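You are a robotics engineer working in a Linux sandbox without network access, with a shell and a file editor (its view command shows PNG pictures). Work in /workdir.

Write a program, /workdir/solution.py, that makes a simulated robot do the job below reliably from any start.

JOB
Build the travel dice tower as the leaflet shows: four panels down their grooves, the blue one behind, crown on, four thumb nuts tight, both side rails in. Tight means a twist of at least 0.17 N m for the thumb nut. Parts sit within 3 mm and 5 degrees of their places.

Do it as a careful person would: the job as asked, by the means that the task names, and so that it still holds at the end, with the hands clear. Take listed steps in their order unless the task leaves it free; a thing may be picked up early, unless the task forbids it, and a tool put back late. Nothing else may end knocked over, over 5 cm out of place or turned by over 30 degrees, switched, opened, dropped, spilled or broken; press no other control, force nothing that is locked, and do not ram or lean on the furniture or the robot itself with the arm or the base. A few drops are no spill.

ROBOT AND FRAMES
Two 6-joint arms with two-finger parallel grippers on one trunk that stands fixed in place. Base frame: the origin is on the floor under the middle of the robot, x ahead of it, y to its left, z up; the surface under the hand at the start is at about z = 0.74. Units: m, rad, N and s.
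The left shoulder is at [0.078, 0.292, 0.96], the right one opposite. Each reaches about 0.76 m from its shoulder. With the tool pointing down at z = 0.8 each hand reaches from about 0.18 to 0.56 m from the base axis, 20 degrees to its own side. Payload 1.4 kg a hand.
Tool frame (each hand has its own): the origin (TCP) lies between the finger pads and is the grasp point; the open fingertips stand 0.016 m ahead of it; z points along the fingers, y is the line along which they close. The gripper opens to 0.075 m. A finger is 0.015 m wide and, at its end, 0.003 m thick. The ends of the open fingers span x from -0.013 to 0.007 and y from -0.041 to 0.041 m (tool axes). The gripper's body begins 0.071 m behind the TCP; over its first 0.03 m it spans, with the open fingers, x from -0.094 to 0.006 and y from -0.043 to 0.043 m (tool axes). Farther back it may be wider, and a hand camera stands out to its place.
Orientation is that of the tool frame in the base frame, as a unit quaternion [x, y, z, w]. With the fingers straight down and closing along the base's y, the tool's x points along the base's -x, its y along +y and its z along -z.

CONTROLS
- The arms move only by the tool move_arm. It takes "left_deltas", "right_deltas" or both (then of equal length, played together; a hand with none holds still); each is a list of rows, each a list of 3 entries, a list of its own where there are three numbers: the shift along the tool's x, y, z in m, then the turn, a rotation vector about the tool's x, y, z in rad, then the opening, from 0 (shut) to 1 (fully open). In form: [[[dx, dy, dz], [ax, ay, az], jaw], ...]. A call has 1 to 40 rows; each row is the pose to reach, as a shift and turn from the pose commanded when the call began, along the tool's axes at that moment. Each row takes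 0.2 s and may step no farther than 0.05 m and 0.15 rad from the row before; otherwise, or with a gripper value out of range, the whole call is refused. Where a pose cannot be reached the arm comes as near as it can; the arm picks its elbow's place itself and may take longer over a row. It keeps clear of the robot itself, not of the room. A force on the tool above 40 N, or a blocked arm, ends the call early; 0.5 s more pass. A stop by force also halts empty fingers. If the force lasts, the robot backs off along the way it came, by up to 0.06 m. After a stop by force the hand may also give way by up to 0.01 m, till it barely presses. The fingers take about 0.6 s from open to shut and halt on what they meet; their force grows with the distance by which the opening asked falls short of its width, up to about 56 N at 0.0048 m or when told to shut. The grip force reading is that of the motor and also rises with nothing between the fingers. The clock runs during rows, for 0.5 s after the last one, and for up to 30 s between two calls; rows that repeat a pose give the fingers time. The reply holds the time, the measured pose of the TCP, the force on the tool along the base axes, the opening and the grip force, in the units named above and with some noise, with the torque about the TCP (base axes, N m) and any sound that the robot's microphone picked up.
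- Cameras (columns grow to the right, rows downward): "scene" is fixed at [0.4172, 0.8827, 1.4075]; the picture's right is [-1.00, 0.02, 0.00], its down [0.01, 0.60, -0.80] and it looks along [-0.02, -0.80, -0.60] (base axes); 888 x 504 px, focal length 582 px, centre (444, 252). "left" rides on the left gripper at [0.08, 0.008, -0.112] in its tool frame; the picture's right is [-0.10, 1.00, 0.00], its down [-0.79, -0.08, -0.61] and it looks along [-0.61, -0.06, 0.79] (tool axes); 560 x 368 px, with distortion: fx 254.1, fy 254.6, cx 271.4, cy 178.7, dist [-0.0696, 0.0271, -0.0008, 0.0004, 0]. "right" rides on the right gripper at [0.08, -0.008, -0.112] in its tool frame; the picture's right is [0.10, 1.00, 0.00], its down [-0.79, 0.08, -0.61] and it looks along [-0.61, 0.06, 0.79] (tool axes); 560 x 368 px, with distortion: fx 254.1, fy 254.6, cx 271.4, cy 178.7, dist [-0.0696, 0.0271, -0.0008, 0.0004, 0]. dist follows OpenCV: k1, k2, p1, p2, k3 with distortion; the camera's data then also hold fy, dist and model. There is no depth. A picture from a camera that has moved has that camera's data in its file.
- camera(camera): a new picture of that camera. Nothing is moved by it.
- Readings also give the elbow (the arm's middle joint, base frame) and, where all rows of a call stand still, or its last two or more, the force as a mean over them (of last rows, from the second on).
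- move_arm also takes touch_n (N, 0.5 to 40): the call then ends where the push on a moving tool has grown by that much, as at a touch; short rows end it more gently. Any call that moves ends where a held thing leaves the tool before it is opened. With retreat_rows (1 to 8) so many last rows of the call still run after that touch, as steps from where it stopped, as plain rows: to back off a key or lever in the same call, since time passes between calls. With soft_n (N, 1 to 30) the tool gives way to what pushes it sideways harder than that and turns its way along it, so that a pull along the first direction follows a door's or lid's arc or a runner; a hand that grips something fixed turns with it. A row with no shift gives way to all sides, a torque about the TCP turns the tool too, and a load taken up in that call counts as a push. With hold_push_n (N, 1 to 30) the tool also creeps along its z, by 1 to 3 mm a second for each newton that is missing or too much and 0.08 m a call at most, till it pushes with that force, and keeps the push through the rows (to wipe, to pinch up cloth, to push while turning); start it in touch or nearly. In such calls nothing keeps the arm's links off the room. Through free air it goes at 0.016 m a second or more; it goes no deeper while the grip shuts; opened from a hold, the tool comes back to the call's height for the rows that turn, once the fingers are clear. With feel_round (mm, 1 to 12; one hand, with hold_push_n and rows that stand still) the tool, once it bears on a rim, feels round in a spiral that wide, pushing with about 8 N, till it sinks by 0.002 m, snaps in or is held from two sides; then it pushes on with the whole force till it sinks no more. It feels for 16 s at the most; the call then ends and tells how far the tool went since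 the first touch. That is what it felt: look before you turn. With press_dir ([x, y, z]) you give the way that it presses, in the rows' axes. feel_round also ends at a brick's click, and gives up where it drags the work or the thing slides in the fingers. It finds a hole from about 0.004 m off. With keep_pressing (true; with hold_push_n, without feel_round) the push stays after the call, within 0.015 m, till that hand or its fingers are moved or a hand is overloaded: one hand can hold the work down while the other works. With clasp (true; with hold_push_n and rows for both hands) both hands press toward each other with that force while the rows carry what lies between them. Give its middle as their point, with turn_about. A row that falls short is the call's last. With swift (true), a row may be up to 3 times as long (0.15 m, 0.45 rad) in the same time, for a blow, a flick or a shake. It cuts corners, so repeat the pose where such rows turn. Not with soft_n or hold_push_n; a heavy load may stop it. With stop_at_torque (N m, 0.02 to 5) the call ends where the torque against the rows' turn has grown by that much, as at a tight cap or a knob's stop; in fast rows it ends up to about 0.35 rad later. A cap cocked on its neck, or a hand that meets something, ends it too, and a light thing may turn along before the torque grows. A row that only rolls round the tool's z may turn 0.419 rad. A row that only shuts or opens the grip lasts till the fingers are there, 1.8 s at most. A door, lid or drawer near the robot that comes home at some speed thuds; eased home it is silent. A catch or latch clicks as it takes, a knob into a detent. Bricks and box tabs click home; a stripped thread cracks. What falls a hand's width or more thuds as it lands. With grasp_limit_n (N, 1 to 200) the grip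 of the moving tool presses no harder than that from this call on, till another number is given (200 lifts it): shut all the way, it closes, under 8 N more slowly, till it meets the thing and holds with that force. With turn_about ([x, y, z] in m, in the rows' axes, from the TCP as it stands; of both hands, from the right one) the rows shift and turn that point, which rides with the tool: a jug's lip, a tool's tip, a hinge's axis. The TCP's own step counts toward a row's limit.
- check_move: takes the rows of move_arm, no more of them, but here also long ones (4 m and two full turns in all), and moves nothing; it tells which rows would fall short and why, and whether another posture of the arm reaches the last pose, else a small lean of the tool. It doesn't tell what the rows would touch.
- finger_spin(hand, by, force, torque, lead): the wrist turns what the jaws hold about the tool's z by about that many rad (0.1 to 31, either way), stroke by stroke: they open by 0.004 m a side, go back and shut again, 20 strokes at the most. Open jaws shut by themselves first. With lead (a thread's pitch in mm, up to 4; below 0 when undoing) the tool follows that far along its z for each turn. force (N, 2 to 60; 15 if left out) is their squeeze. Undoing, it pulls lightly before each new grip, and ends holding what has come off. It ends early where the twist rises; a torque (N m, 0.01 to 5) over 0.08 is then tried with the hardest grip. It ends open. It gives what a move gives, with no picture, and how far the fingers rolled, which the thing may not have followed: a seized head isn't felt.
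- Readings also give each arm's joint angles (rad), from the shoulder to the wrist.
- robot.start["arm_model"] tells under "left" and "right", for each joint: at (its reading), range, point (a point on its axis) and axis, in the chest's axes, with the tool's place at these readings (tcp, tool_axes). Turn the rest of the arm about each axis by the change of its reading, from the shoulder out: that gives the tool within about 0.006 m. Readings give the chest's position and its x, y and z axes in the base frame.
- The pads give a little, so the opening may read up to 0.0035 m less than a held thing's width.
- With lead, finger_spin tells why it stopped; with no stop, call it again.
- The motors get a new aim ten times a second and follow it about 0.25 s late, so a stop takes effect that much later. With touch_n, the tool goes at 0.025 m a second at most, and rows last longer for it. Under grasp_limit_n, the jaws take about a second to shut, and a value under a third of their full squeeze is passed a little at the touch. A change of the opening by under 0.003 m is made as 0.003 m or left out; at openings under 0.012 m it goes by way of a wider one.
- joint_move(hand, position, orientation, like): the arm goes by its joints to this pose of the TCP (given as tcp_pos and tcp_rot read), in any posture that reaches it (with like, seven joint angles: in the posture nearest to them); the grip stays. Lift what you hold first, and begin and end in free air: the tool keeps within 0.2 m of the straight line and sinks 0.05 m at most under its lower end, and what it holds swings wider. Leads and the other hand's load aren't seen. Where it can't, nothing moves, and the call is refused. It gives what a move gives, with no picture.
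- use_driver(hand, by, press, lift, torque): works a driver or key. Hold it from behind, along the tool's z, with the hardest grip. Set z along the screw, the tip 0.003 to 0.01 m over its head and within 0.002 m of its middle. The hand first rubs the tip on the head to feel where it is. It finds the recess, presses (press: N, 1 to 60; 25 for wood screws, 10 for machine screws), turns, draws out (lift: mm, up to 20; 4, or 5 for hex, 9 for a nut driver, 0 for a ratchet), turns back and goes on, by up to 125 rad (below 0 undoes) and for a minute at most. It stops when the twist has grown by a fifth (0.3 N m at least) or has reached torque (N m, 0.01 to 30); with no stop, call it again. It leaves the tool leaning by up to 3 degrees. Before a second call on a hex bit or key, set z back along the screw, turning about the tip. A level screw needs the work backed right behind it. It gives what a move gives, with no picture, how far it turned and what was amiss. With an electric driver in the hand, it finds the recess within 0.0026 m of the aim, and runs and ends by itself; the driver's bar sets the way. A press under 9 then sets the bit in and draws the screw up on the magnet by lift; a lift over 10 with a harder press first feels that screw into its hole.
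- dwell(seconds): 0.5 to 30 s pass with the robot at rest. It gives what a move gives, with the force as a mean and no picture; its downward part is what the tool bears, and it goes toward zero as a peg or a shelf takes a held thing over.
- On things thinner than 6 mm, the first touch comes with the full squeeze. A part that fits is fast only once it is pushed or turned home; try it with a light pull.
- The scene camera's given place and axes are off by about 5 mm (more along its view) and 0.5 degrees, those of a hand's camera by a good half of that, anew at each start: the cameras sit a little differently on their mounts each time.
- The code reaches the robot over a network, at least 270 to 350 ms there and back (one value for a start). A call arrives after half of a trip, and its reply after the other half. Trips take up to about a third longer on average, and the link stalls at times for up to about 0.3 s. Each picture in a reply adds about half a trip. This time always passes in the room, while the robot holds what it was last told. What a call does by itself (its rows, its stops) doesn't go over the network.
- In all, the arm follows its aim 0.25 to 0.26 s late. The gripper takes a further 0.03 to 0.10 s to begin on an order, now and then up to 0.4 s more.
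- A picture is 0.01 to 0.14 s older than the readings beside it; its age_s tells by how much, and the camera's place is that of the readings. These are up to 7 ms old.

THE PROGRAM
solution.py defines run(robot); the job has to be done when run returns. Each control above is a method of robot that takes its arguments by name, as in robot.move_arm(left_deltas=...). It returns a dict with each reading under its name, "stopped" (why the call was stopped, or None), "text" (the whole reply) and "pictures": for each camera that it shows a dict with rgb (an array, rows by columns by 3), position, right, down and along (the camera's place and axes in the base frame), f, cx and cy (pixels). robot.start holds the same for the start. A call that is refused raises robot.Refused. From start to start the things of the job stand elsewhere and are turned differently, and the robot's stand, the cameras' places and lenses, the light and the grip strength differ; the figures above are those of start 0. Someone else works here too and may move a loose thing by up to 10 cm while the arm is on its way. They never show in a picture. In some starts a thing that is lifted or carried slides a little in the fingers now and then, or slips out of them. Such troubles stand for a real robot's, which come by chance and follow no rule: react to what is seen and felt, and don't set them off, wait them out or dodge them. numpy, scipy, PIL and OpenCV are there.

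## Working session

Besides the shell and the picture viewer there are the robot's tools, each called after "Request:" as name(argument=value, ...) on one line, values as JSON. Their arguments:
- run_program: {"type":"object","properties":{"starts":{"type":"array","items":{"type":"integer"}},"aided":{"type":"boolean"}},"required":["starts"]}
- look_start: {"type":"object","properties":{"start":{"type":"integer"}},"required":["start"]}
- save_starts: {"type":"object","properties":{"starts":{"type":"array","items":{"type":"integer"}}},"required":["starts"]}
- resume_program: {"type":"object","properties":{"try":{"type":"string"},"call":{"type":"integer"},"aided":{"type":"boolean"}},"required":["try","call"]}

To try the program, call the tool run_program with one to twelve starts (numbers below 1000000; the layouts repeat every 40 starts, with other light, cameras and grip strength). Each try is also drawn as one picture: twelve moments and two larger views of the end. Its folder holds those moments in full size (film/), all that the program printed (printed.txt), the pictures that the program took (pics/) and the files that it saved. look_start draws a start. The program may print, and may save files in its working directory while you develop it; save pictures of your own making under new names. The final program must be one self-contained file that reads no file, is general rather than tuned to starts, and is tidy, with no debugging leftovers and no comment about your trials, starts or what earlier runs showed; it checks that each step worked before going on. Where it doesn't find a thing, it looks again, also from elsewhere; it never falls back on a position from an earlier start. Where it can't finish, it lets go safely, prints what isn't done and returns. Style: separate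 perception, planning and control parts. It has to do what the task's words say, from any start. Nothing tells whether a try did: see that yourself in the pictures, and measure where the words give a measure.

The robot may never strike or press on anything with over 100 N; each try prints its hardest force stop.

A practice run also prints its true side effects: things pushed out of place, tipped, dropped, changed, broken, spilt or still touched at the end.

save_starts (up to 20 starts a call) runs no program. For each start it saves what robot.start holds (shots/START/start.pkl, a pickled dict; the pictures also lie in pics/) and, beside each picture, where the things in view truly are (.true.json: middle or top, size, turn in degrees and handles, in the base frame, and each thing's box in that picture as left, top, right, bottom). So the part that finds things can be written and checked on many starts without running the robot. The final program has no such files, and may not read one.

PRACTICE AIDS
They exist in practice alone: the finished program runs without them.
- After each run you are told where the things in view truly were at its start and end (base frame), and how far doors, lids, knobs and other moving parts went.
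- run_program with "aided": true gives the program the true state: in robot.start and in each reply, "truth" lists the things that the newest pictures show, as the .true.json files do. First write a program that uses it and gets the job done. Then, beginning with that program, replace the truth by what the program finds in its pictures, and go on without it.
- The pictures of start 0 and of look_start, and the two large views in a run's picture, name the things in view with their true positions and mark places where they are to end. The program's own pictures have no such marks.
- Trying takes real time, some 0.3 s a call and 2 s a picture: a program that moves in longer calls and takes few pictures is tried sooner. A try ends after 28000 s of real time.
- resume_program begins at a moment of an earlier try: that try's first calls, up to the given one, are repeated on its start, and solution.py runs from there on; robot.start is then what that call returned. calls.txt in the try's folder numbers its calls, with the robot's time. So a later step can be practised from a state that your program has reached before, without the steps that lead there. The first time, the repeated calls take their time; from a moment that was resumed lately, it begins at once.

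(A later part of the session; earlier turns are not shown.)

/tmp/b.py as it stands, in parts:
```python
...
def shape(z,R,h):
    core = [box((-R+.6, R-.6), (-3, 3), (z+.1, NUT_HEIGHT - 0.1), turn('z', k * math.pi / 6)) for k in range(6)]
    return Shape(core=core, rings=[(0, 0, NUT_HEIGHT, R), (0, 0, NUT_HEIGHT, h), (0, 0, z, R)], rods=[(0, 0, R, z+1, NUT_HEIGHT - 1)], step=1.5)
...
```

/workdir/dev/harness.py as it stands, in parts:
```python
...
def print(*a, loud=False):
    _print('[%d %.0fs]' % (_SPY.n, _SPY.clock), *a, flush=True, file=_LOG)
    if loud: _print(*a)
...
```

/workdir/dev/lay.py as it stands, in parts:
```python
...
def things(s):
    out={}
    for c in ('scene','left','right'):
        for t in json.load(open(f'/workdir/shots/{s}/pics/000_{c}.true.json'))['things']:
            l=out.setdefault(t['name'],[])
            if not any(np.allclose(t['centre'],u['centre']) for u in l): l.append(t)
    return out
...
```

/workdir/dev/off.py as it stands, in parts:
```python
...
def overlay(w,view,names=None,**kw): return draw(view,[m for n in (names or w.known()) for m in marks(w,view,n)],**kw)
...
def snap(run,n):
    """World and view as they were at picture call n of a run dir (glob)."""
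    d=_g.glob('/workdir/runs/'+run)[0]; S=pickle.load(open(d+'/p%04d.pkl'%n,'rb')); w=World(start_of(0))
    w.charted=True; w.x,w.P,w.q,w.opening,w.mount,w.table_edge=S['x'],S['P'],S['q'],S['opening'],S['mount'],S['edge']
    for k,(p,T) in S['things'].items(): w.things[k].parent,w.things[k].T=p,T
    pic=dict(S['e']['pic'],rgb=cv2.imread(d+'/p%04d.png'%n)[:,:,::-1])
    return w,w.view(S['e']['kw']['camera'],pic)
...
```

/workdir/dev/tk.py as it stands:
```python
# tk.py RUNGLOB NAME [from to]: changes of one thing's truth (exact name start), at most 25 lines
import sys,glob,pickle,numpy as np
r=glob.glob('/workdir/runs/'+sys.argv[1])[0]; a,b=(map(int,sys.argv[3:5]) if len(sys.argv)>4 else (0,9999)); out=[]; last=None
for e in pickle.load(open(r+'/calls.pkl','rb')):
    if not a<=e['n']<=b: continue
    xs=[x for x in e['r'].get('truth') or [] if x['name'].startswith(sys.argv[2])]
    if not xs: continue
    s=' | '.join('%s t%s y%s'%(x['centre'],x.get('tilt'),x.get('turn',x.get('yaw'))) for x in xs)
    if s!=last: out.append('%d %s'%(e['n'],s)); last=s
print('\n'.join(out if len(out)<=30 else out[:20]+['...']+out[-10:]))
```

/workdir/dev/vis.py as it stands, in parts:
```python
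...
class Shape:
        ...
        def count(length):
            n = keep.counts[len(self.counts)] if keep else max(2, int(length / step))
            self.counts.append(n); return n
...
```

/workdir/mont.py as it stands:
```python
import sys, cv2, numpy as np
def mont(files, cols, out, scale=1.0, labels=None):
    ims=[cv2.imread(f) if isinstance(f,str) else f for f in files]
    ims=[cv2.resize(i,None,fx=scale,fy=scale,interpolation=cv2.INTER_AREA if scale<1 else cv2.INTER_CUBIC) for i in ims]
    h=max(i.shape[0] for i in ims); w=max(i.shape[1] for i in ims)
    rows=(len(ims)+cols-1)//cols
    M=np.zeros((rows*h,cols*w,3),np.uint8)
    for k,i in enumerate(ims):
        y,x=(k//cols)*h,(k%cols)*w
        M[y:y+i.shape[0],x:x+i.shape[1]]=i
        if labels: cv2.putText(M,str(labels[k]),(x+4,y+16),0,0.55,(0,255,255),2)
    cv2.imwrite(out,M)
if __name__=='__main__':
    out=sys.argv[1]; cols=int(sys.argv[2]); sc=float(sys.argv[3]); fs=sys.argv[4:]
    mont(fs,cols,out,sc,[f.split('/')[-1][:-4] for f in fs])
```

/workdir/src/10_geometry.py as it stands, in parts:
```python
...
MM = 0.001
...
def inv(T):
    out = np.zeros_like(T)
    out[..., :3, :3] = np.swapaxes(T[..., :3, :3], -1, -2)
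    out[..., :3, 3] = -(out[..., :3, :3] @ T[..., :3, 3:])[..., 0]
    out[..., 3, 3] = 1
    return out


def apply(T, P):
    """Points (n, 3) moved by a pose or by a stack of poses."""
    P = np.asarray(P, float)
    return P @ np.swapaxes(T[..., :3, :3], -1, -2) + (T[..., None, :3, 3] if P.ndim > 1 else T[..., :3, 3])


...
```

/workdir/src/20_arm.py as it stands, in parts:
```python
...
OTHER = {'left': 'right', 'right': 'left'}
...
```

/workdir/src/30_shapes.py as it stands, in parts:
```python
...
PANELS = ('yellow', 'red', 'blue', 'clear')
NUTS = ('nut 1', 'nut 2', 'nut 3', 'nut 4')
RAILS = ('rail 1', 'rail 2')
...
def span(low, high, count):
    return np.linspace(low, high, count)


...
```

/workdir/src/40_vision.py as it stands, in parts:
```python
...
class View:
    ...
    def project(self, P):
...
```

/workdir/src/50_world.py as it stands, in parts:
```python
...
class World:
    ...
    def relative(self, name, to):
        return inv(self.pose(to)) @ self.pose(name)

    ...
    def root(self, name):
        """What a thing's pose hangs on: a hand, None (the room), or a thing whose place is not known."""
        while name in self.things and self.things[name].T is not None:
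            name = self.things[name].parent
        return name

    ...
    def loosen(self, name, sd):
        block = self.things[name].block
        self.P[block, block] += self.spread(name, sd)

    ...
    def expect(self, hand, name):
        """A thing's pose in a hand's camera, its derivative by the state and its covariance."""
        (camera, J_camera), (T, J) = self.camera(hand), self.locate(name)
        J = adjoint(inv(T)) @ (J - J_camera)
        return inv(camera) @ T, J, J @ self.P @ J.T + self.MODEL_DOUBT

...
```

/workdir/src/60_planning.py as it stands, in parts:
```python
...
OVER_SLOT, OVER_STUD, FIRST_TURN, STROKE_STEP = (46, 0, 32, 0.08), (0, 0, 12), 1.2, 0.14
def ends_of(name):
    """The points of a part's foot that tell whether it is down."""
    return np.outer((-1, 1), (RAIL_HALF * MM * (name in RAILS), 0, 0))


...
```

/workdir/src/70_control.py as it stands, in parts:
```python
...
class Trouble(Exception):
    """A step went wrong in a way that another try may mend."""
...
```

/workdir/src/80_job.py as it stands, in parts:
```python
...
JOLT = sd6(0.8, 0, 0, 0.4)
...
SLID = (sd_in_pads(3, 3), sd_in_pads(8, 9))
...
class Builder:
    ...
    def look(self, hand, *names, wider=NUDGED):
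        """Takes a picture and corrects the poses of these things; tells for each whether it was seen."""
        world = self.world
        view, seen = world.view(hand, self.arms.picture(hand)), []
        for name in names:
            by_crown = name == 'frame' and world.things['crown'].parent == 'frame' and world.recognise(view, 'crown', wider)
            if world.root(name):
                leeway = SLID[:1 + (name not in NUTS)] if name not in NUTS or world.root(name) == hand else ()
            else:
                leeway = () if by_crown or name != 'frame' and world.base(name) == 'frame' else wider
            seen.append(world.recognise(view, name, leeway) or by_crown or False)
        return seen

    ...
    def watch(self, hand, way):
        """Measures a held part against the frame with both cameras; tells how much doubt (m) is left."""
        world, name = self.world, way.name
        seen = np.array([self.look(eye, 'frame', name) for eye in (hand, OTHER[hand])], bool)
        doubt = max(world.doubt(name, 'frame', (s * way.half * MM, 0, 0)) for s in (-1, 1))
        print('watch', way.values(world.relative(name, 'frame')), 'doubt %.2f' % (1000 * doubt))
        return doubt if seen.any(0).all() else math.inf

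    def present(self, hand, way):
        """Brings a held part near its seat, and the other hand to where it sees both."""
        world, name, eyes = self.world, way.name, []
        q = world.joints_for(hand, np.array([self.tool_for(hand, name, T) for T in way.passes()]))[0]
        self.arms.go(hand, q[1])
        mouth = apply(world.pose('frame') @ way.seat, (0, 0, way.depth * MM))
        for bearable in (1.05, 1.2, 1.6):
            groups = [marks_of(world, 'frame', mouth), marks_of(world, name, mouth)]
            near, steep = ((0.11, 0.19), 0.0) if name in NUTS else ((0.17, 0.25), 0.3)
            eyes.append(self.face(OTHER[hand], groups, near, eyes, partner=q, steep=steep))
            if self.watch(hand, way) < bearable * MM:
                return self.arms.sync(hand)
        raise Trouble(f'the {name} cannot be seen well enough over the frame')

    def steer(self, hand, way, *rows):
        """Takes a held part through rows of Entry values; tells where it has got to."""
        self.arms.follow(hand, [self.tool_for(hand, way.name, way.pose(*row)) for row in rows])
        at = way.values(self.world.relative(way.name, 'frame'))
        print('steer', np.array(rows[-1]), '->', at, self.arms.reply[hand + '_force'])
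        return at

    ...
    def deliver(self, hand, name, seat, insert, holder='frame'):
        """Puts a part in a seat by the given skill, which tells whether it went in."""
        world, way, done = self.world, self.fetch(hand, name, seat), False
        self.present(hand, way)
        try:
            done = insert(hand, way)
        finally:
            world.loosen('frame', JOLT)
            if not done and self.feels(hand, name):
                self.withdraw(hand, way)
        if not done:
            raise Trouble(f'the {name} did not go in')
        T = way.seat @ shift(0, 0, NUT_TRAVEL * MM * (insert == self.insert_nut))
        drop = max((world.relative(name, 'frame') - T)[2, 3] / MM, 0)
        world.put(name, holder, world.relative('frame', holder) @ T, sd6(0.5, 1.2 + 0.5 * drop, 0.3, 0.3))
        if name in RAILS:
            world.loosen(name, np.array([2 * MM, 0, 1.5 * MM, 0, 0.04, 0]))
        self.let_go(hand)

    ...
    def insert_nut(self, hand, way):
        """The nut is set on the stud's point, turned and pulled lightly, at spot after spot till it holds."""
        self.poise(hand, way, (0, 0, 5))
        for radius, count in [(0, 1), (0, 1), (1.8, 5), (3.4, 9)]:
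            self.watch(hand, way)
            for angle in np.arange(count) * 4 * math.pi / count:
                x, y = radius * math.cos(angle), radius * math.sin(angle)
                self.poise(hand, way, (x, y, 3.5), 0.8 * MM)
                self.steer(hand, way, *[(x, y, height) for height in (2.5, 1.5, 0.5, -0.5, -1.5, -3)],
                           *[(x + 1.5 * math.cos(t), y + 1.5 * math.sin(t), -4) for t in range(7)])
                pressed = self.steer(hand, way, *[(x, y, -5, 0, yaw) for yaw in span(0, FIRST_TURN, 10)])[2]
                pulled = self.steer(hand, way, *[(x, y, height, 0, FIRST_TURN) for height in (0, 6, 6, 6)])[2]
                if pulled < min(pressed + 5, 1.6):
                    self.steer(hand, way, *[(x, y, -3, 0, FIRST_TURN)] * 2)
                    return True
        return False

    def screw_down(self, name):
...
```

```bash
cd /workdir && python - <<'E'
from dev.ed import *
sub(80, "leeway = SLID[:1 + (name not in NUTS)] if name not in NUTS or world.root(name) == hand else ()",
        "leeway = SLID[:1 + (name not in NUTS)] if name in PANELS or world.root(name) == hand else ()")
sub(80, '''    def present(self, hand, way):''', '''    def take_aim(self, hand, way):
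        """Measures a held part once more, right over its seat."""
        if all(self.watch(hand, way) > 2 * MM for _ in range(2)):
            raise Trouble(f'the {way.name} is not seen well enough over its seat')

    def has_entered(self, hand, way):
        """Whether a part that has gone down is in its seat, and not beside that of a frame that has given way."""
        seen = [self.look(OTHER[hand], 'frame')[0], self.look(hand, 'frame', way.name)[0]]
        off = apply(inv(way.seat) @ self.world.relative(way.name, 'frame'), ends_of(way.name))
        print('entered', seen, off / MM)
        return any(seen) and np.abs(off[:, 1]).max() < 6 * MM and (way.name not in RAILS or off[:, 2].max() < 4 * MM)

    def present(self, hand, way):''')
sub(80, '''            done = insert(hand, way)
        finally:
            world.loosen('frame', JOLT)
            if not done''', '''            down = insert(hand, way)
            world.loosen('frame', JOLT)
            done = down and (name in NUTS or self.has_entered(hand, way))
        finally:
            if not done''')
s=open('src/80_job.py').read()
import re
print(s.count("        self.watch(hand, way)\n"))
s=s.replace("        self.watch(hand, way)\n","        self.take_aim(hand, way)\n")
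open('src/80_job.py','w').write(s)
sub(80, '''                    self.steer(hand, way, *[(x, y, -3, 0, FIRST_TURN)] * 2)
                    return True
''', '''                    self.steer(hand, way, *[(x, y, -3, 0, FIRST_TURN)] * 2)
                    return True
                self.steer(hand, way, *[(x, y, 14, 0, yaw) for yaw in np.r_[FIRST_TURN, span(FIRST_TURN, 0, 10)]])
''')
E
grep -n "take_aim\|self.watch" src/80_job.py; sed -n '/^def ends_of/,/^$/p' src/60_planning.py; sed -n '/^def grips_for/,/^class Entry/p' src/60_planning.py
```

```text
4
279:    def take_aim(self, hand, way):
281:        if all(self.watch(hand, way) > 2 * MM for _ in range(2)):
301:            if self.watch(hand, way) < bearable * MM:
421:        self.take_aim(hand, way)
444:        self.take_aim(hand, way)
458:        self.take_aim(hand, way)
478:            self.take_aim(hand, way)
def ends_of(name):
    """The points of a part's foot that tell whether it is down."""
    return np.outer((-1, 1), (RAIL_HALF * MM * (name in RAILS), 0, 0))

def grips_for(name):
    """Tool poses in a part's own axes, and what each costs against the plainest one."""
    kind, halves, quarters = kind_of(name), [0, math.pi], np.arange(4) * math.pi / 2
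    if kind == 'panel':
        x, deeper, yaw, pitch = lattice(span(-28, 28, 9) * MM, [0] + [12 * MM, 24 * MM] * (name != 'red'), halves, np.arange(-0.9, 1.25, 0.1)).T
        G = shift(x, 0, PANEL_HEIGHT[name] * MM - 21 * MM - deeper + over_tips(pitch)) @ hand_down(yaw, pitch)
        x = np.abs(x) + 4 * deeper
    elif kind == 'crown':
        bar, x, yaw, pitch = lattice(quarters, [0.0], halves, np.arange(-0.3, 0.65, 0.1)).T
        G = turn('z', bar) @ shift(x, POST * MM, 2 * MM + over_tips(pitch)) @ hand_down(yaw, pitch)
    elif kind == 'rail':
        x, yaw, pitch = lattice(span(-30, 30, 7) * MM, halves, np.arange(-0.7, 0.85, 0.1)).T
        G = shift(x, 0, 11 * MM + over_tips(pitch)) @ hand_down(yaw, pitch)
    elif kind == 'nut':
        yaw, pitch = lattice(np.arange(12) * math.pi / 6, np.arange(-0.6, 0.9, 0.1)).T
        G, x = nut_grip(yaw, pitch), 0.1 * (pitch - 0.2)
    else:
        stud, yaw, pitch = lattice(range(4), quarters, np.arange(-0.75, 1.25, 0.15)).T
        u, v = np.array(STUDS)[stud.astype(int)].T * MM
        G = shift(u, v, (POST_TOP - 22) * MM) @ hand_down(yaw, pitch)
        x = 4 * np.abs(u + 0.0095) + 0.02 * (np.abs(np.cos(yaw)) < 0.5)
    return G, 0.008 * np.abs(pitch) + 0.15 * np.abs(x)


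class Entry:
```

```bash
cd /workdir && for s in 58 62 67 74 53; do echo "== $s"; grep -n "fit the.*: " runs/031_start$s/log.txt | while IFS=: read ln rest; do sed -n "$((ln-4)),${ln}p" runs/031_start$s/log.txt | cut -c1-150; echo; done; done
```

```text
== 58
[175 438s] ===== fit the nut 1
[177 446s]   see r tray True (0.82 n500 c1.0 s5) moved 0.1 0.0 0.3s
[177 446s]   see r nut 1 True (0.66 n65 c1.0 s2) moved 0.7 0.0 0.1s
[183 458s] gripped nut 1 0.0 [-0.0009  0.0001  0.0021 -0.0002 -0.0039 -0.0005]
[185 461s] fit the nut 1: the fingers missed the nut 1

[262 665s] seated [ 0.0002  0.0001  0.0059 -0.     -0.0001 -1.5708] 5.928581743957023 0.0003712131444637662
[262 665s] ===== fit the nut 3
[264 675s]   see r tray True (0.74 n411 c1.0 s1) moved 0.0 0.0 0.3s
[264 675s]   see r nut 3 False (0.32 n66 c0.7 s1) (0.34 n66 c0.7 s2) moved 0.0 0.0 0.2s
[264 675s] fit the nut 3: the nut 3 is not where it was

== 62
[176 448s] seated [-0.0002 -0.0001  0.0001 -0.0027 -0.0007  3.1413] 0.11945207020633286 0.00026694665959327404
[176 448s] ===== fit the nut 1
[178 458s]   see r tray True (0.66 n482 c1.0 s2) moved 0.1 0.0 0.3s
[178 458s]   see r nut 1 False (0.38 n65 c0.3 s2) (0.38 n65 c0.3 s2) moved 0.0 0.0 0.2s
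[178 458s] fit the nut 1: the nut 1 is not where it was

== 67
[188 475s] seated [-0.0003  0.0001  0.0004 -0.0036 -0.0026 -0.0006] 0.41162759728582965 0.0002430156078272152
[188 475s] ===== fit the nut 1
[190 484s]   see r tray True (0.58 n339 c1.0 s13) moved 0.3 0.1 0.4s
[190 484s]   see r nut 1 False (0.39 n67 c0.8 s7) (0.41 n67 c0.8 s13) moved 0.0 0.0 0.2s
[190 484s] fit the nut 1: the nut 1 is not where it was

[267 663s] seated [-0.0003  0.0003  0.006  -0.0003 -0.0008  1.5708] 5.963032326381374 0.0003707696633059957
[267 663s] ===== fit the nut 3
[269 674s]   see r tray True (0.73 n381 c1.0 s11) moved 0.2 0.0 0.3s
[269 674s]   see r nut 3 False (0.37 n70 c0.8 s82) (0.43 n69 c0.8 s99) moved 0.0 0.0 0.2s
[269 674s] fit the nut 3: the nut 3 is not where it was

[283 715s] postures 0 86.65709471825954 41.40861995166271 3
[283 715s]   see r nut 3 True (0.70 n85 c1.0 s1) moved 2.1 0.0 0.2s
[285 729s]   see r tray True (0.73 n294 c1.0 s13) moved 0.1 0.0 0.3s
[285 729s]   see r nut 3 False (0.39 n70 c1.0 s19) (0.44 n69 c1.0 s31) moved 0.0 0.0 0.3s
[285 729s] fit the nut 3: the nut 3 is not where it was

== 74
[681 1529s] seated [ 0.0009  0.0003  0.0013 -0.0024 -0.022  -0.0006] 2.3093251531027086 0.0007867571011169748
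[681 1529s] ===== fit the rail 2
[683 1535s]   see r tray True (0.76 n335 c1.0 s0) moved 0.0 0.0 0.2s
[683 1535s]   see r rail 2 False (0.37 n110 c0.5 s4) (0.38 n120 c0.5 s5) moved 0.0 0.0 0.3s
[683 1535s] fit the rail 2: the rail 2 is not where it was

== 53
[206 541s] watch [-0.6871 -0.6918  4.0758  0.      0.001   0.0037] doubt 0.21
[209 551s] steer [ 0.  -0.  -7.9  0.  -0. ] -> [ 1.9033  0.2581  2.1122 -0.0179  0.0059 -0.0086] [0.3, -1.2, 1.1]
[210 556s] steer [ 0.  -0.  -7.9  0.  -0. ] -> [ 1.8577  1.8001  2.6503 -0.0185  0.0033 -0.012 ] [2.4, 1.8, 2.1]
[211 560s] steer [ 0.  -0.  -7.9  0.  -0. ] -> [ 2.1576  1.6264  2.4845 -0.0202  0.0058 -0.0102] [-1.3, -1.0, -1.3]
[212 562s] fit the crown: the crown did not go in
```

```bash
cd /workdir && python - <<'E'
from dev.ed import *
sub(80, "self.world.relative(way.name, 'frame'), ends_of(way.name))\n        print('entered'", "self.world.relative(way.name, 'frame'), np.outer((-1, 1), (way.half * MM, 0, 0)))\n        print('entered'")
E
cat > dev/t32.py <<'E'
exec(open('/workdir/dev/off.py').read())
ims=[]
for run,n,name in [('031_start58',177,'nut 1'),('031_start58',264,'nut 3'),('031_start62',178,'nut 1'),('031_start67',190,'nut 1'),('031_start67',269,'nut 3'),('031_start67',285,'nut 3')]:
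    w,v=snap(run,n); uv=v.project(apply(w.expect(v.hand,name)[0],w.things[name].shape.middle)); u0,v0=int(uv[0]),int(uv[1])
    crop=(max(u0-60,0),max(v0-45,0),u0+60,v0+45)
    ims.append(overlay(w,v,[name],sc=4,crop=crop))
cv2.imwrite('/workdir/v/m.png',np.vstack([np.hstack(ims[:3]),np.hstack(ims[3:])]))
E
python dev/t32.py; python dev/tk.py 031_start58 "thumb nut" 170 200 | cut -c1-200; python dev/tk.py 031_start74 "side rail" 675 690
```

```text
170 [0.461, -0.372, 0.753] t0 y-90.0 | [0.461, -0.428, 0.753] t0 y-90.0 | [0.403, -0.372, 0.753] t0 y-90.0 | [0.412, -0.445, 0.753] t0 y-29.0
178 [0.461, -0.372, 0.753] t0 y-90.0 | [0.438, -0.408, 0.753] t0 y-90.0 | [0.403, -0.372, 0.753] t0 y-90.0 | [0.412, -0.445, 0.753] t0 y-29.0
180 [0.461, -0.372, 0.753] t0 y-90.0 | [0.437, -0.405, 0.757] t49 y-91.0 | [0.403, -0.372, 0.753] t0 y-90.0 | [0.412, -0.445, 0.753] t0 y-29.0
181 [0.461, -0.372, 0.753] t0 y-90.0 | [0.432, -0.397, 0.753] t0 y-81.0 | [0.403, -0.372, 0.753] t0 y-90.0 | [0.412, -0.445, 0.753] t0 y-29.0
675 [0.33, 0.005, 0.772] t4 y81.0 | [0.426, -0.175, 0.761] t0 y-86.0
676 [0.329, 0.004, 0.773] t5 y82.0 | [0.426, -0.175, 0.761] t0 y-86.0
677 [0.331, 0.006, 0.766] t0 y81.0 | [0.426, -0.175, 0.761] t0 y-86.0
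679 [0.33, 0.005, 0.766] t0 y81.0 | [0.426, -0.175, 0.761] t0 y-86.0
```

View /workdir/v/m.png

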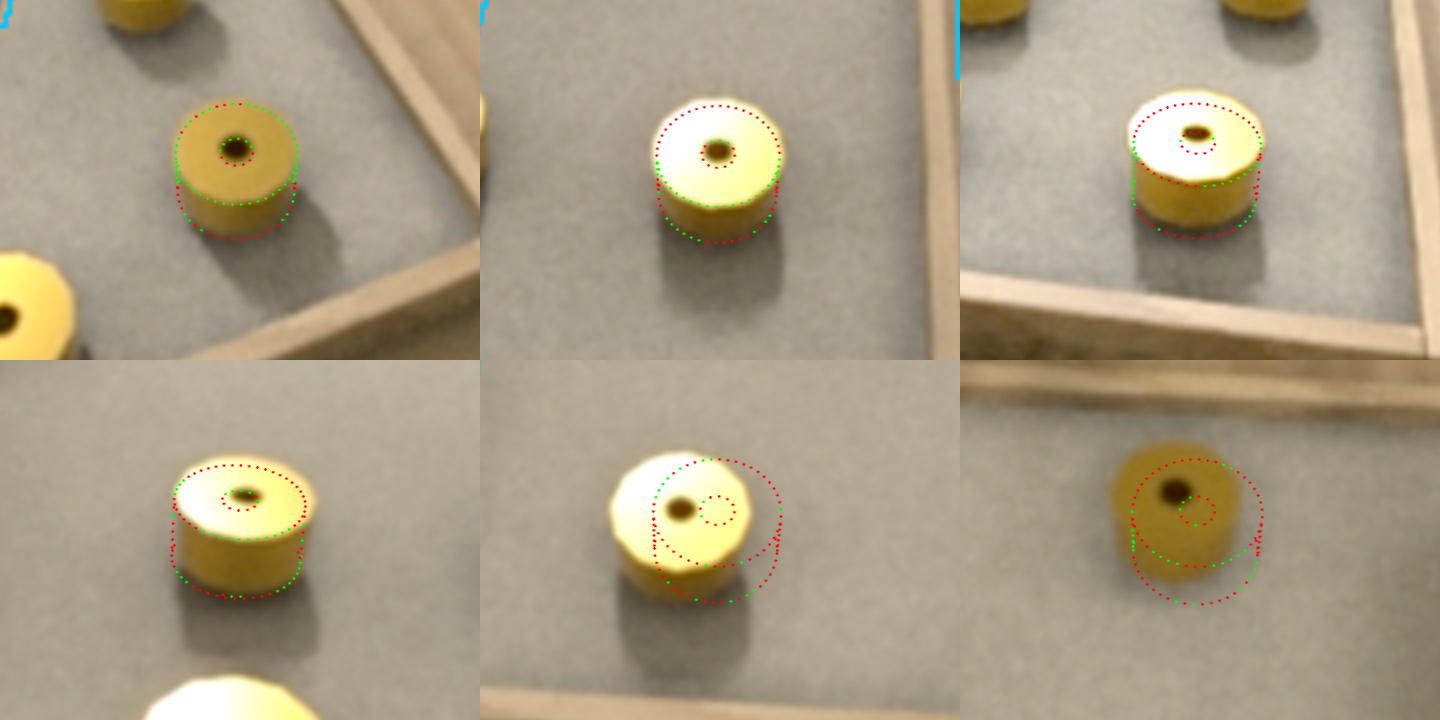

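```bash
cd /workdir && cat dev/slips.py | head -20; python dev/slips.py '02[345678]_*' | cut -c1-220 | tail -20; python dev/slips.py '031_*' | cut -c1-220; ls -d runs/02[34568]_* runs/031_* | wc -l; python dev/tk.py 028_start48 "side rail" 560 700 | tail -12
```

```text
exec(open('/workdir/dev/off.py').read())
import re
for r in sorted(sum((_g.glob('/workdir/runs/'+a) for a in sys.argv[1:]),[])):
    run=r.split('/')[-1]; txt=open(r+'/log.txt').read()
    if not os.path.exists(r+'/calls.pkl'): continue
    L={e['n']:e for e in pickle.load(open(r+'/calls.pkl','rb'))}
    for m in re.finditer(r'# (\d+) move_arm \[.*?stopped in row (\d+) \((\w+) hand\): the held thing left',txt):
        n=int(m[1]); h=m[3]; g=list(re.finditer(r'\[(\d+) (\d+)s\] gripped (\w+ ?\d?) ([\d.]+)',txt[:m.start()]))[-1]; k=int(g[1])
        R=Rotation.from_quat(L[k]['r'][h+'_tcp_rot']).as_matrix(); rows=L[n]['kw'][h+'_deltas']
        print(run,g[3],'w',g[4],'pitch %.2f'%math.acos(-R[2,2]),'call +%d'%(n-k),'row %s/%d'%(m[2],len(rows)),'t +%.1f'%(L[n]['r']['clock']-L[k]['r']['clock']),'from',np.array(L[k]['r'][h+'_tcp_pos']),'at',np.array(L[n]['r'][h+'_tcp_pos']),'w now',L[n]['r'][h+'_grip_width'],[l for l in L[n]['r'] if 'sound' in l or 'hear' in l])
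024_start82 nut 4 w 0.0212 pitch 0.44 call +1 row 6/6 t +2.6 from [ 0.576 -0.427  0.771] at [ 0.572 -0.426  0.795] w now 0.0 []
025_start79 nut 3 w 0.0229 pitch 0.42 call +4 row 4/26 t +8.1 from [ 0.433 -0.221  0.766] at [ 0.507 -0.168  0.867] w now 0.0 []
026_start47 nut 2 w 0.022 pitch 0.71 call +23 row 10/18 t +48.0 from [ 0.363 -0.326  0.77 ] at [0.343 0.164 0.951] w now 0.0 []
026_start47 nut 4 w 0.0213 pitch 0.42 call +3 row 6/17 t +5.2 from [ 0.4   -0.261  0.767] at [ 0.444 -0.111  0.878] w now 0.0 []
026_start49 nut 1 w 0.0213 pitch 0.78 call +30 row 2/2 t +69.6 from [ 0.553 -0.228  0.763] at [ 0.487 -0.273  0.769] w now 0.0 []
026_start70 nut 4 w 0.0212 pitch 0.72 call +18 row 8/10 t +40.5 from [ 0.427 -0.279  0.768] at [0.377 0.13  0.944] w now 0.0 []
027_start13 nut 1 w 0.0224 pitch 0.70 call +2 row 1/33 t +3.7 from [ 0.55  -0.279  0.766] at [ 0.546 -0.28   0.798] w now 0.0 []
027_start13 nut 4 w 0.0213 pitch 0.51 call +1 row 6/6 t +2.5 from [ 0.495 -0.262  0.768] at [ 0.493 -0.262  0.798] w now 0.0 []
028_start48 rail 1 w 0.009 pitch 0.61 call +4 row 6/18 t +9.2 from [ 0.387 -0.261  0.777] at [ 0.378 -0.219  0.881] w now 0.0 ['heard']
028_start56 blue w 0.0042 pitch 0.39 call +3 row 23/34 t +9.0 from [0.441 0.306 0.877] at [0.401 0.074 1.089] w now 0.0 ['heard']
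40
609 [0.39, -0.386, 0.761] t0 y-90.0 | [0.383, -0.26, 0.761] t0 y-92.0
624 [0.389, -0.386, 0.761] t0 y-90.0 | [0.383, -0.26, 0.761] t0 y-92.0
625 [0.386, -0.386, 0.792] t1 y-90.0 | [0.383, -0.26, 0.761] t0 y-92.0
626 [0.386, -0.386, 0.793] t1 y-90.0
627 [0.348, -0.061, 0.807] t4 y89.0
628 [0.347, -0.057, 0.807] t5 y91.0
631 [0.347, -0.057, 0.807] t5 y91.0 | [0.383, -0.26, 0.761] t0 y-92.0
632 [0.347, -0.053, 0.784] t5 y92.0 | [0.383, -0.26, 0.761] t0 y-92.0
635 [0.345, -0.053, 0.778] t4 y92.0 | [0.383, -0.26, 0.761] t0 y-92.0
636 [0.346, -0.052, 0.77] t4 y92.0 | [0.383, -0.26, 0.761] t0 y-92.0
637 [0.345, -0.054, 0.77] t4 y92.0 | [0.383, -0.26, 0.761] t0 y-92.0
638 [0.346, -0.053, 0.766] t0 y92.0 | [0.383, -0.26, 0.761] t0 y-92.0
```

```bash
cd /workdir && sed -n '/^def rate_pickups/,$p' src/60_planning.py | sed -n 1,215p
```

```text
def rate_pickups(world, hand, name, T):
    """For each tool pose, how well a part can be taken or left there (m of reach and room to spare)."""
    q, slack = world.joints_for(hand, np.array([T, shift(0, 0, 0.045) @ T]))
    slack = slack.min(0)
    kind, near = kind_of(name), slack > 0
    if near.any():
        room = Room(world, hand, [name], WIDTH[kind] + MARGIN[kind], partner=False)
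        shut = hand_balls(WIDTH[kind] + 0.2 * MARGIN[kind])
        balls = np.vstack([room.balls, shut[shut[:, 2] > 0]])
        gaps = room.ball_gaps(*arm_balls(world.chain(hand, q[:, near]), balls)).min(0)
        tips = np.r_[np.zeros(9, bool), balls[:, 2] > -0.02]
        slack[near] = np.minimum(slack[near], np.minimum(8 * gaps[:, tips].min(1) + 0.03, 3 * gaps[:, ~tips].min(1) - 0.01))
    return slack


def rate_plans(world, hand, name, seat, frames, held=None):
    """For each pose of the frame: the best rating of a part's move, and its grip and way in."""
    G, cost = grips_for(name) if held is None else (held[None], np.zeros(1))
    cost = cost + world.whim * world.rng.random(len(cost))
    rating = np.minimum(rate_pickups(world, hand, name, world.pose(name) @ G) if held is None else np.ones(1), 0.04)
    best, plans = np.full(len(frames), -1.0), [None] * len(frames)
    for way in ways_in(name, seat):
        passes = np.array(way.passes())
        short = shortfall(world, way, held) * MM if name in PANELS and held is not None else 0
        passes[0, 2, 3] += short
        room = np.min([finger_room(world, name, T @ G) for T in passes], 0) - MM
        usable = np.flatnonzero((rating > 0) & (room > 0) | (held is not None))
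        if len(usable):
            slack = world.joints_for(hand, frames[:, None, None] @ passes[:, None] @ G[usable])[1].min(1)
            total = np.minimum(slack, np.minimum(rating, 8 * room)[usable]) - 0.05 * short
            pick = (total - 0.5 * cost[usable]).argmax(1)
            for k, g in enumerate(pick):
                if total[k, g] - 0.5 * cost[usable[g]] > best[k]:
                    best[k], plans[k] = total[k, g] - 0.5 * cost[usable[g]], (G[usable[g]], way)
    return best, plans


def choose_hand(world, name, seat):
    """The hand that best takes a part to its seat, and its rating."""
    ratings = {hand: rate_plans(world, hand, name, seat, world.pose('frame')[None])[0][0] for hand in SIDE}
    return max(ratings.items(), key=lambda entry: entry[1])


def nut_grip(yaw, pitch):
    """Tool poses that put the middle of the pads' ends on a nut's rim."""
    return shift(0, 0, (9.5 + 3 * np.abs(np.sin(pitch))) * MM) @ hand_down(yaw, pitch) @ shift(MM, 0, -10.5 * MM)


def rate_turning(world, hand, nuts, pitches=(0.0, 0.2, 0.4, 0.6)):
    """For poses of a nut: the reach left over in a quarter turn, for each pitch and each middle yaw."""
    yaws = np.arange(24) * math.pi / 12
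    pitch, yaw = lattice(pitches, yaws).T
    slack = world.joints_for(hand, shift(*(nuts[:, :3, 3] + (0, 0, 0.008)).T)[:, None] @ nut_grip(yaw, pitch))[1]
    slack = slack.reshape(len(nuts), len(pitches), len(yaws))
    return np.min([np.roll(slack, k, 2) for k in range(-3, 4)], 0)


def choose_stroke(world, name):
    """The hand, and its tool poses in a nut's axes, for the longest and most upright clockwise stroke."""
    options = []
    for hand, pitch in itertools.product(SIDE, (0.2, 0.35, 0.5, 0.65)):
        room = Room(world, hand, [name], WIDTH['nut'] + MARGIN['nut'], partner=False)
        G = shift(0, 0, 0.8 * MM) @ nut_grip(-np.arange(0, 4 * math.pi, STROKE_STEP), pitch)
        q, slack = world.joints_for(hand, world.pose(name) @ G)
        fine = slack > 1.5 * SPARE_REACH
        fine[fine] = room.gaps(q[fine]) > 5 * MM if fine.any() else False
        for first, last in np.flatnonzero(np.diff(np.r_[0, fine, 0])).reshape(-1, 2):
            if last - first > 7:
                options.append(((last - first - 7) / (0.2 + 2 * pitch) * (1 + 0.08 * SIDE[hand]), hand, G[first:last]))
    return max(options, key=lambda option: option[0], default=(0, None, None))[1:]


# ---------------------------------------------------------------------- fallen parts

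def choose_tumble(world, name):
    """The hand, the grip and the tool's pose over the tray that leave a fallen nut most nearly upright and in reach."""
    T, pitches, yaws = world.pose(name), np.arange(-0.7, 0.85, 0.1), np.arange(12) * math.pi / 6
    takes = level(T) @ shift(0, 0, MM) @ nut_grip(*lattice(yaws[::6 if posture_of(T) in TILTED else 1], pitches).T)
    spots = apply(world.pose('tray'), lattice(span(-90, 90, 5), span(-60, 60, 3), [TRAY_FLOOR + 2]) * MM)
    spots = spots[world.solid(set(FITTINGS) - {name}).distance(spots) > 30 * MM]
    leaves = (shift(*spots.T)[:, None] @ nut_grip(*lattice(yaws, pitches).T)).reshape(-1, 4, 4)
    upright, options = np.minimum((inv(takes) @ T)[:, :3, 2] @ leaves[:, 2, :3].T, 0.95), []
    for hand in SIDE:
        rating = rate_pickups(world, hand, name, leaves)
        scope = np.repeat((rating.reshape(-1, len(pitches)) > 5 * MM).mean(1), len(pitches))
        spare = np.minimum(rate_pickups(world, hand, name, takes)[:, None], rating)
        score = (upright + 0.4 * scope + 10 * np.minimum(spare, 0.02) - 9 * (spare < 3 * MM)
                 + 10 * world.whim * world.rng.random(spare.shape))
        take, leave = np.unravel_index(score.argmax(), score.shape)
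        if score.max() > -2:
            options.append((score.max(), hand, inv(T) @ takes[take], leaves[leave]))
    return max(options, key=lambda option: option[0], default=(0, None, None, None))[1:]


SLANTS = np.array([0, -0.3, 0.3, -0.55, 0.55])
SLANTED = shift(0, 0, 4.5 * MM) @ turn('x', SLANTS) @ shift(0, 0, -4.5 * MM)


def straddles(shape, G, opening):
    """Whether the fingers are clear of a panel at these tool poses in its axes."""
    balls = hand_balls(opening)
    return (shape.distance(apply(G, balls[:, :3])) - balls[:, 3]).min(1) > MM


def rim_grips(world, name):
    """Tool poses all round a panel's rim at which the pads lie on its faces."""
    shape, top = world.things[name].shape, PANEL_HEIGHT[name] - 8
    rim = np.vstack([lattice(span(-31, 31, 5), [0], [8, top]), lattice([-31, 31], [0], span(8, top, 7)[1:-1])]) * MM
    G = (shift(*rim.T)[:, None] @ hand_down(*lattice([0, math.pi], np.arange(32) * math.pi / 16).T)).reshape(-1, 4, 4)
    G = G[(shape.distance(apply(G, (0, 0, -0.03))) > 0) & (shape.distance(apply(G, (-0.003, 0, 0.008))) < 0)]
    return G[straddles(shape, G, WIDTH['panel'] + 0.4 * MARGIN['panel'])]


def head_first(world, name, grip):
    """A grip on a panel; one without a ramp is taken to have its head where the hand comes from."""
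    return end_for_end(world.things[name].shape) @ grip if name not in PANEL_RAMP and grip[2, 2] > 0 else grip


def rate_for_tower(world, name, grip):
    """How well the left hand gets a panel into the tower with this grip."""
    grip, frame = head_first(world, name, grip), world.pose('frame')
    if grip[2, 2] > 0.01 or grip[2, 3] < 0.06:
        return -1.0
    rating, plans = rate_plans(world, 'left', name, SEAT[name], frame[None], grip)
    if rating[0] > 0:
        way = plans[0][1]
        lowest = shift(0, 0, shortfall(world, way, grip) * MM) @ frame @ way.seat @ grip
        rating = np.minimum(rating, rate_pickups(world, 'left', name, lowest[None]) + 0.02)
    return rating[0]


def rate_pinches(world, hand, name, G):
    """For grips on a fallen panel: how well each can be taken, and the slant of the tool that it needs."""
    tools = (G @ SLANTED[:, None]).reshape(-1, 4, 4)
    rating = np.minimum(rate_pickups(world, hand, name, world.pose(name) @ tools), 0.03)
    rating[~straddles(world.things[name].shape, tools, WIDTH['panel'] + MARGIN['panel'])] = -1
    rating = rating.reshape(len(SLANTS), -1) * (1 - np.abs(SLANTS))[:, None]
    return rating.max(0), SLANTED[rating.argmax(0)]


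def places_to_stand(world, name, count=80):
    """Poses in the open in which a panel stays up: on a long edge, or on its foot and its ramp."""
    shape, rng = world.things[name].shape, world.rng
    others = Solid(world.solid(set(world.things) - {name}).boxes + surroundings(world).boxes)
    turns = [turn('y', s * math.pi / 2) @ turn('z', s * 0.133 * (name in PANEL_RAMP)) for s in (-1, 1)]
    if name in PANEL_RAMP:
        turns += [turn('x', math.atan2(PANEL_RAMP[name] - 24.7, 47))] * 2
    places, rests, stand = [], grounded(shape, np.array(turns)), world.pose('stand')
    for _ in range(30 * count):
        x, y = stand[:2, 3] + rng.uniform((-0.15, -0.35), (0.2, 0.2))
        T = flat(x, y, 0, rng.uniform(0, 2 * math.pi)) @ rng.choice(rests)
        P = apply(T, shape.points[::5])
        levels = world.ground(name, P[P[:, 2] < 4 * MM])
        if (levels.min() == levels.max() < TABLE + 0.03 and P[:, 0].min() > world.table_edge + 0.03
                and others.distance(P + (0, 0, levels[0] + 0.02)).min() > 0.015):
            places.append(shift(0, 0, levels[0] + MM) @ T)
        if len(places) == count:
            break
    return places


def choose_rescue(world, name):
    """For a fallen panel: a hand, a grip and its slant; and, unless that does for the tower, where to set it down."""
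    G = rim_grips(world, name)
    fit = np.array([rate_for_tower(world, name, grip) for grip in G])
    pinches, options = {hand: rate_pinches(world, hand, name, G) for hand in SIDE}, []
    direct = np.minimum(pinches['left'][0], fit) * (1 + 30 * world.whim * world.rng.random(len(G)))
    if direct.max() > 4 * MM:
        return 'left', G[direct.argmax()], pinches['left'][1][direct.argmax()], None
    for T in places_to_stand(world, name):
        onward = np.minimum(rate_pickups(world, 'left', name, T @ G[fit > 0]), fit[fit > 0]).max(initial=-1)
        for hand, (rating, slants) in pinches.items():
            usable = np.flatnonzero(rating > 0)
            spare = np.minimum(rate_pickups(world, hand, name, T @ G[usable]), rating[usable])
            if spare.max(initial=0) > 2 * MM:
                g = usable[spare.argmax()]
                options.append((2 * spare.max() + onward + (onward > 4 * MM), hand, G[g], slants[g], T @ G[g]))
    return max(options, key=lambda option: option[0], default=(0, None, None, None, None))[1:]


# ---------------------------------------------------------------------- the frame's place

FRAME_RIM = np.vstack([lattice(span(-120, 120, 13), [-68, 68], [8]), lattice([-120, 120], span(-68, 68, 8), [8])]) * MM


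def frame_room(world, frames):
    """The free space round the frame's base at these poses."""
    return world.solid(('stand', 'tray') + FITTINGS).distance(apply(frames, FRAME_RIM)).min(-1)


def rate_frames(world, frames):
    """The reach left over in the hardest step of the job, for these poses of the frame."""
    ratings = [rate_plans(world, 'left', name, SEAT[name], frames)[0] for name in PANELS]
    ratings += [rate_plans(world, 'right', name, SEAT[name], frames)[0] for name in ('crown',) + RAILS]
    for name in NUTS:
        left, right = (rate_turning(world, hand, frames @ SEAT[name]).max((1, 2)) for hand in SIDE)
        ratings.append(np.minimum(np.maximum(left - 0.005, right), 0.025 + 0.1 * np.clip(right, 0, 0.03)))
    return np.min(ratings, 0) + 0.1 * np.mean(ratings, 0)


def choose_frame_place(world):
    """A place between stand and tray, near the table's edge, from which all steps are in reach."""
    middle = (world.pose('stand')[1, 3] + world.pose('tray')[1, 3]) / 2
    back, y, yaw = lattice([0, 0.03], middle + np.arange(-0.04, 0.07, 0.012), np.radians(np.arange(-120, -59, 10))).T
    frames = flat(0 * y, y, TABLE, yaw)
    frames[:, 0, 3] = max(world.table_edge + 4 * MM, 0.225) + back - apply(frames, FRAME_RIM)[..., 0].min(1)
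    room = frame_room(world, frames)
    frames = frames[room >= min(15 * MM, np.sort(room)[-5])]
    return frames[rate_frames(world, frames).argmax()]


def frame_way(world, goal):
    """Poses that take the frame to the goal: to a spot with room, round, and on."""
    start = world.pose('frame')
    a, b = (np.array([T[0, 3], T[1, 3], yaw_of(T)]) for T in (start, goal))
```

```bash
cd /workdir && grep -n "WIDTH\[" src/*.py | cut -c1-190; sed -n '/^WIDTH/,/^class Room/p' src/60_planning.py | head -90; sed -n '/^def finger_room/,/^def rate_pickups/p' src/60_planning.py
```

```text
src/60_planning.py:300:    balls = hand_balls(WIDTH[kind_of(name)] + RELEASE)
src/60_planning.py:317:        room = Room(world, hand, [name], WIDTH[kind] + MARGIN[kind], partner=False)
src/60_planning.py:318:        shut = hand_balls(WIDTH[kind] + 0.2 * MARGIN[kind])
src/60_planning.py:372:        room = Room(world, hand, [name], WIDTH['nut'] + MARGIN['nut'], partner=False)
src/60_planning.py:421:    return G[straddles(shape, G, WIDTH['panel'] + 0.4 * MARGIN['panel'])]
src/60_planning.py:446:    rating[~straddles(world.things[name].shape, tools, WIDTH['panel'] + MARGIN['panel'])] = -1
src/60_planning.py:546:    balls = hand_balls(WIDTH['frame'] + MARGIN['frame'])
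src/60_planning.py:551:        room = Room(world, hand, ['frame'], WIDTH['frame'], partner=False)
src/80_job.py:170:        arms.slide(hand, T @ shift(0, 0, -0.03), jaw=WIDTH[kind] + MARGIN[kind])
src/80_job.py:177:        return -3.5 * MM < self.world.opening[hand] - WIDTH[kind_of(name)] < 2.5 * MM
src/80_job.py:502:        arms.lag[hand], wide, height, down = np.eye(4), WIDTH['nut'] + MARGIN['nut'], NUT_TRAVEL, False
WIDTH = {'panel': 5 * MM, 'crown': 28 * MM, 'nut': 23 * MM, 'rail': 10 * MM, 'frame': 20 * MM}
RELEASE = 9 * MM
MARGIN = {'panel': 22 * MM, 'crown': 20 * MM, 'nut': 18 * MM, 'rail': 20 * MM, 'frame': 22 * MM}


def over_tips(pitch):
    """How far the TCP lies above the fingertips' lowest corner."""
    return (16 * np.cos(pitch) + np.maximum(10 * np.sin(pitch), -5 * np.sin(pitch))) * MM


def grips_for(name):
    """Tool poses in a part's own axes, and what each costs against the plainest one."""
    kind, halves, quarters = kind_of(name), [0, math.pi], np.arange(4) * math.pi / 2
    if kind == 'panel':
        x, deeper, yaw, pitch = lattice(span(-28, 28, 9) * MM, [0] + [12 * MM, 24 * MM] * (name != 'red'), halves, np.arange(-0.9, 1.25, 0.1)).T
        G = shift(x, 0, PANEL_HEIGHT[name] * MM - 21 * MM - deeper + over_tips(pitch)) @ hand_down(yaw, pitch)
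        x = np.abs(x) + 4 * deeper
    elif kind == 'crown':
        bar, x, yaw, pitch = lattice(quarters, [0.0], halves, np.arange(-0.3, 0.65, 0.1)).T
        G = turn('z', bar) @ shift(x, POST * MM, 2 * MM + over_tips(pitch)) @ hand_down(yaw, pitch)
    elif kind == 'rail':
        x, yaw, pitch = lattice(span(-30, 30, 7) * MM, halves, np.arange(-0.7, 0.85, 0.1)).T
        G = shift(x, 0, 11 * MM + over_tips(pitch)) @ hand_down(yaw, pitch)
    elif kind == 'nut':
        yaw, pitch = lattice(np.arange(12) * math.pi / 6, np.arange(-0.6, 0.9, 0.1)).T
        G, x = nut_grip(yaw, pitch), 0.1 * (pitch - 0.2)
    else:
        stud, yaw, pitch = lattice(range(4), quarters, np.arange(-0.75, 1.25, 0.15)).T
        u, v = np.array(STUDS)[stud.astype(int)].T * MM
        G = shift(u, v, (POST_TOP - 22) * MM) @ hand_down(yaw, pitch)
        x = 4 * np.abs(u + 0.0095) + 0.02 * (np.abs(np.cos(yaw)) < 0.5)
    return G, 0.008 * np.abs(pitch) + 0.15 * np.abs(x)


class Entry:
    """A way for a part into its seat. Its poses are told by the corner of its foot that leads.

    That corner lies `reach` mm from the middle toward `side`, `across` mm toward `out` and `height` mm
    over the mouth. The other corner is raised by `tilt` and swung toward `out` by `yaw`.
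    """

    def __init__(self, name, seat, side=1, out=1):
        self.name, self.seat, self.side, self.out = name, seat, side, out
        self.half, mouth = {'panel': (PANEL_HALF, POST_TOP), 'rail': (RAIL_HALF, BASE_TOP)}.get(kind_of(name), (0, STUD_TOP))
        self.depth = mouth - seat[2, 3] / MM

    def pose(self, reach, across, height, tilt=0.0, yaw=0.0, roll=0.0):
        """The part's pose in the frame."""
        return (self.seat @ shift(self.side * reach * MM, self.out * across * MM, (self.depth + height) * MM)
                @ turn('z', -self.side * self.out * yaw) @ turn('y', self.side * tilt) @ turn('x', -self.out * roll)
                @ shift(-self.side * self.half * MM))

    def values(self, T):
        """What `pose` takes to give this pose."""
        T = inv(self.seat) @ T
        x, y, z = apply(T, (self.side * self.half * MM, 0, 0)) / MM
        return np.array([self.side * x, self.out * y, z - self.depth, -self.side * math.asin(T[2, 0]),
                         -self.side * self.out * yaw_of(T), -self.out * math.atan2(T[2, 1], T[2, 2])])

    def hover(self):
        """Where the part is measured before it goes in."""
        return self.pose(*{'panel': BESIDE_GROOVE, 'rail': OVER_SLOT}.get(kind_of(self.name), OVER_STUD))

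    def passes(self):
        """The poses that take most reach and room."""
        more = {'panel': [OVER_GROOVE, (44, 0, 0, 0.1)], 'rail': [(50, 0, -4, 0.08)],
                'nut': [(0, 0, 0, 0, FIRST_TURN / 2), (0, 0, 0, 0, FIRST_TURN)]}.get(kind_of(self.name), [])
        return [self.seat, self.hover()] + [self.pose(*values) for values in more]


BESIDE_GROOVE, OVER_GROOVE = (30, 22, 9, 0.1, 0.16), (31, -2, 9, 0.1, 0.16)
OVER_SLOT, OVER_STUD, FIRST_TURN, STROKE_STEP = (46, 0, 32, 0.08), (0, 0, 12), 1.2, 0.14


def ends_of(name):
    """The points of a part's foot that tell whether it is down."""
    return np.outer((-1, 1), (RAIL_HALF * MM * (name in RAILS), 0, 0))


def ways_in(name, seat):
    if name == 'crown' or name in NUTS:
        count = 4 if name == 'crown' else 12
        return [Entry(name, seat @ turn('z', 2 * math.pi * k / count)) for k in range(count)]
    return [Entry(name, seat @ turn('z', (out < 0) * math.pi), side, out)
            for side in (-1, 1) for out in ((1,) if name in PANEL_RAMP else (1, -1))]


def built_before(world, name):
    """The tower, in the frame's axes, as it stands when a part's turn comes."""
    boxes = list(world.things['frame'].shape.boxes)
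def finger_room(world, name, tools):
    """The free space round the fingers as they let go of a part, for tool poses in the frame."""
    balls = hand_balls(WIDTH[kind_of(name)] + RELEASE)
    balls = balls[balls[:, 2] < 0] if name in ('crown',) + NUTS else balls
    return (built_before(world, name).distance(apply(tools, balls[:, :3])) - balls[:, 3]).min(1)


def shortfall(world, way, grip):
    """How far (mm) over its seat a part has to be let go, for the fingers to have room."""
    lifts = np.arange(0, 100, 2)
    return lifts[np.argmax(finger_room(world, way.name, shift(0, 0, lifts * MM) @ way.seat @ grip) > 2.5 * MM)]


def rate_pickups(world, hand, name, T):
```

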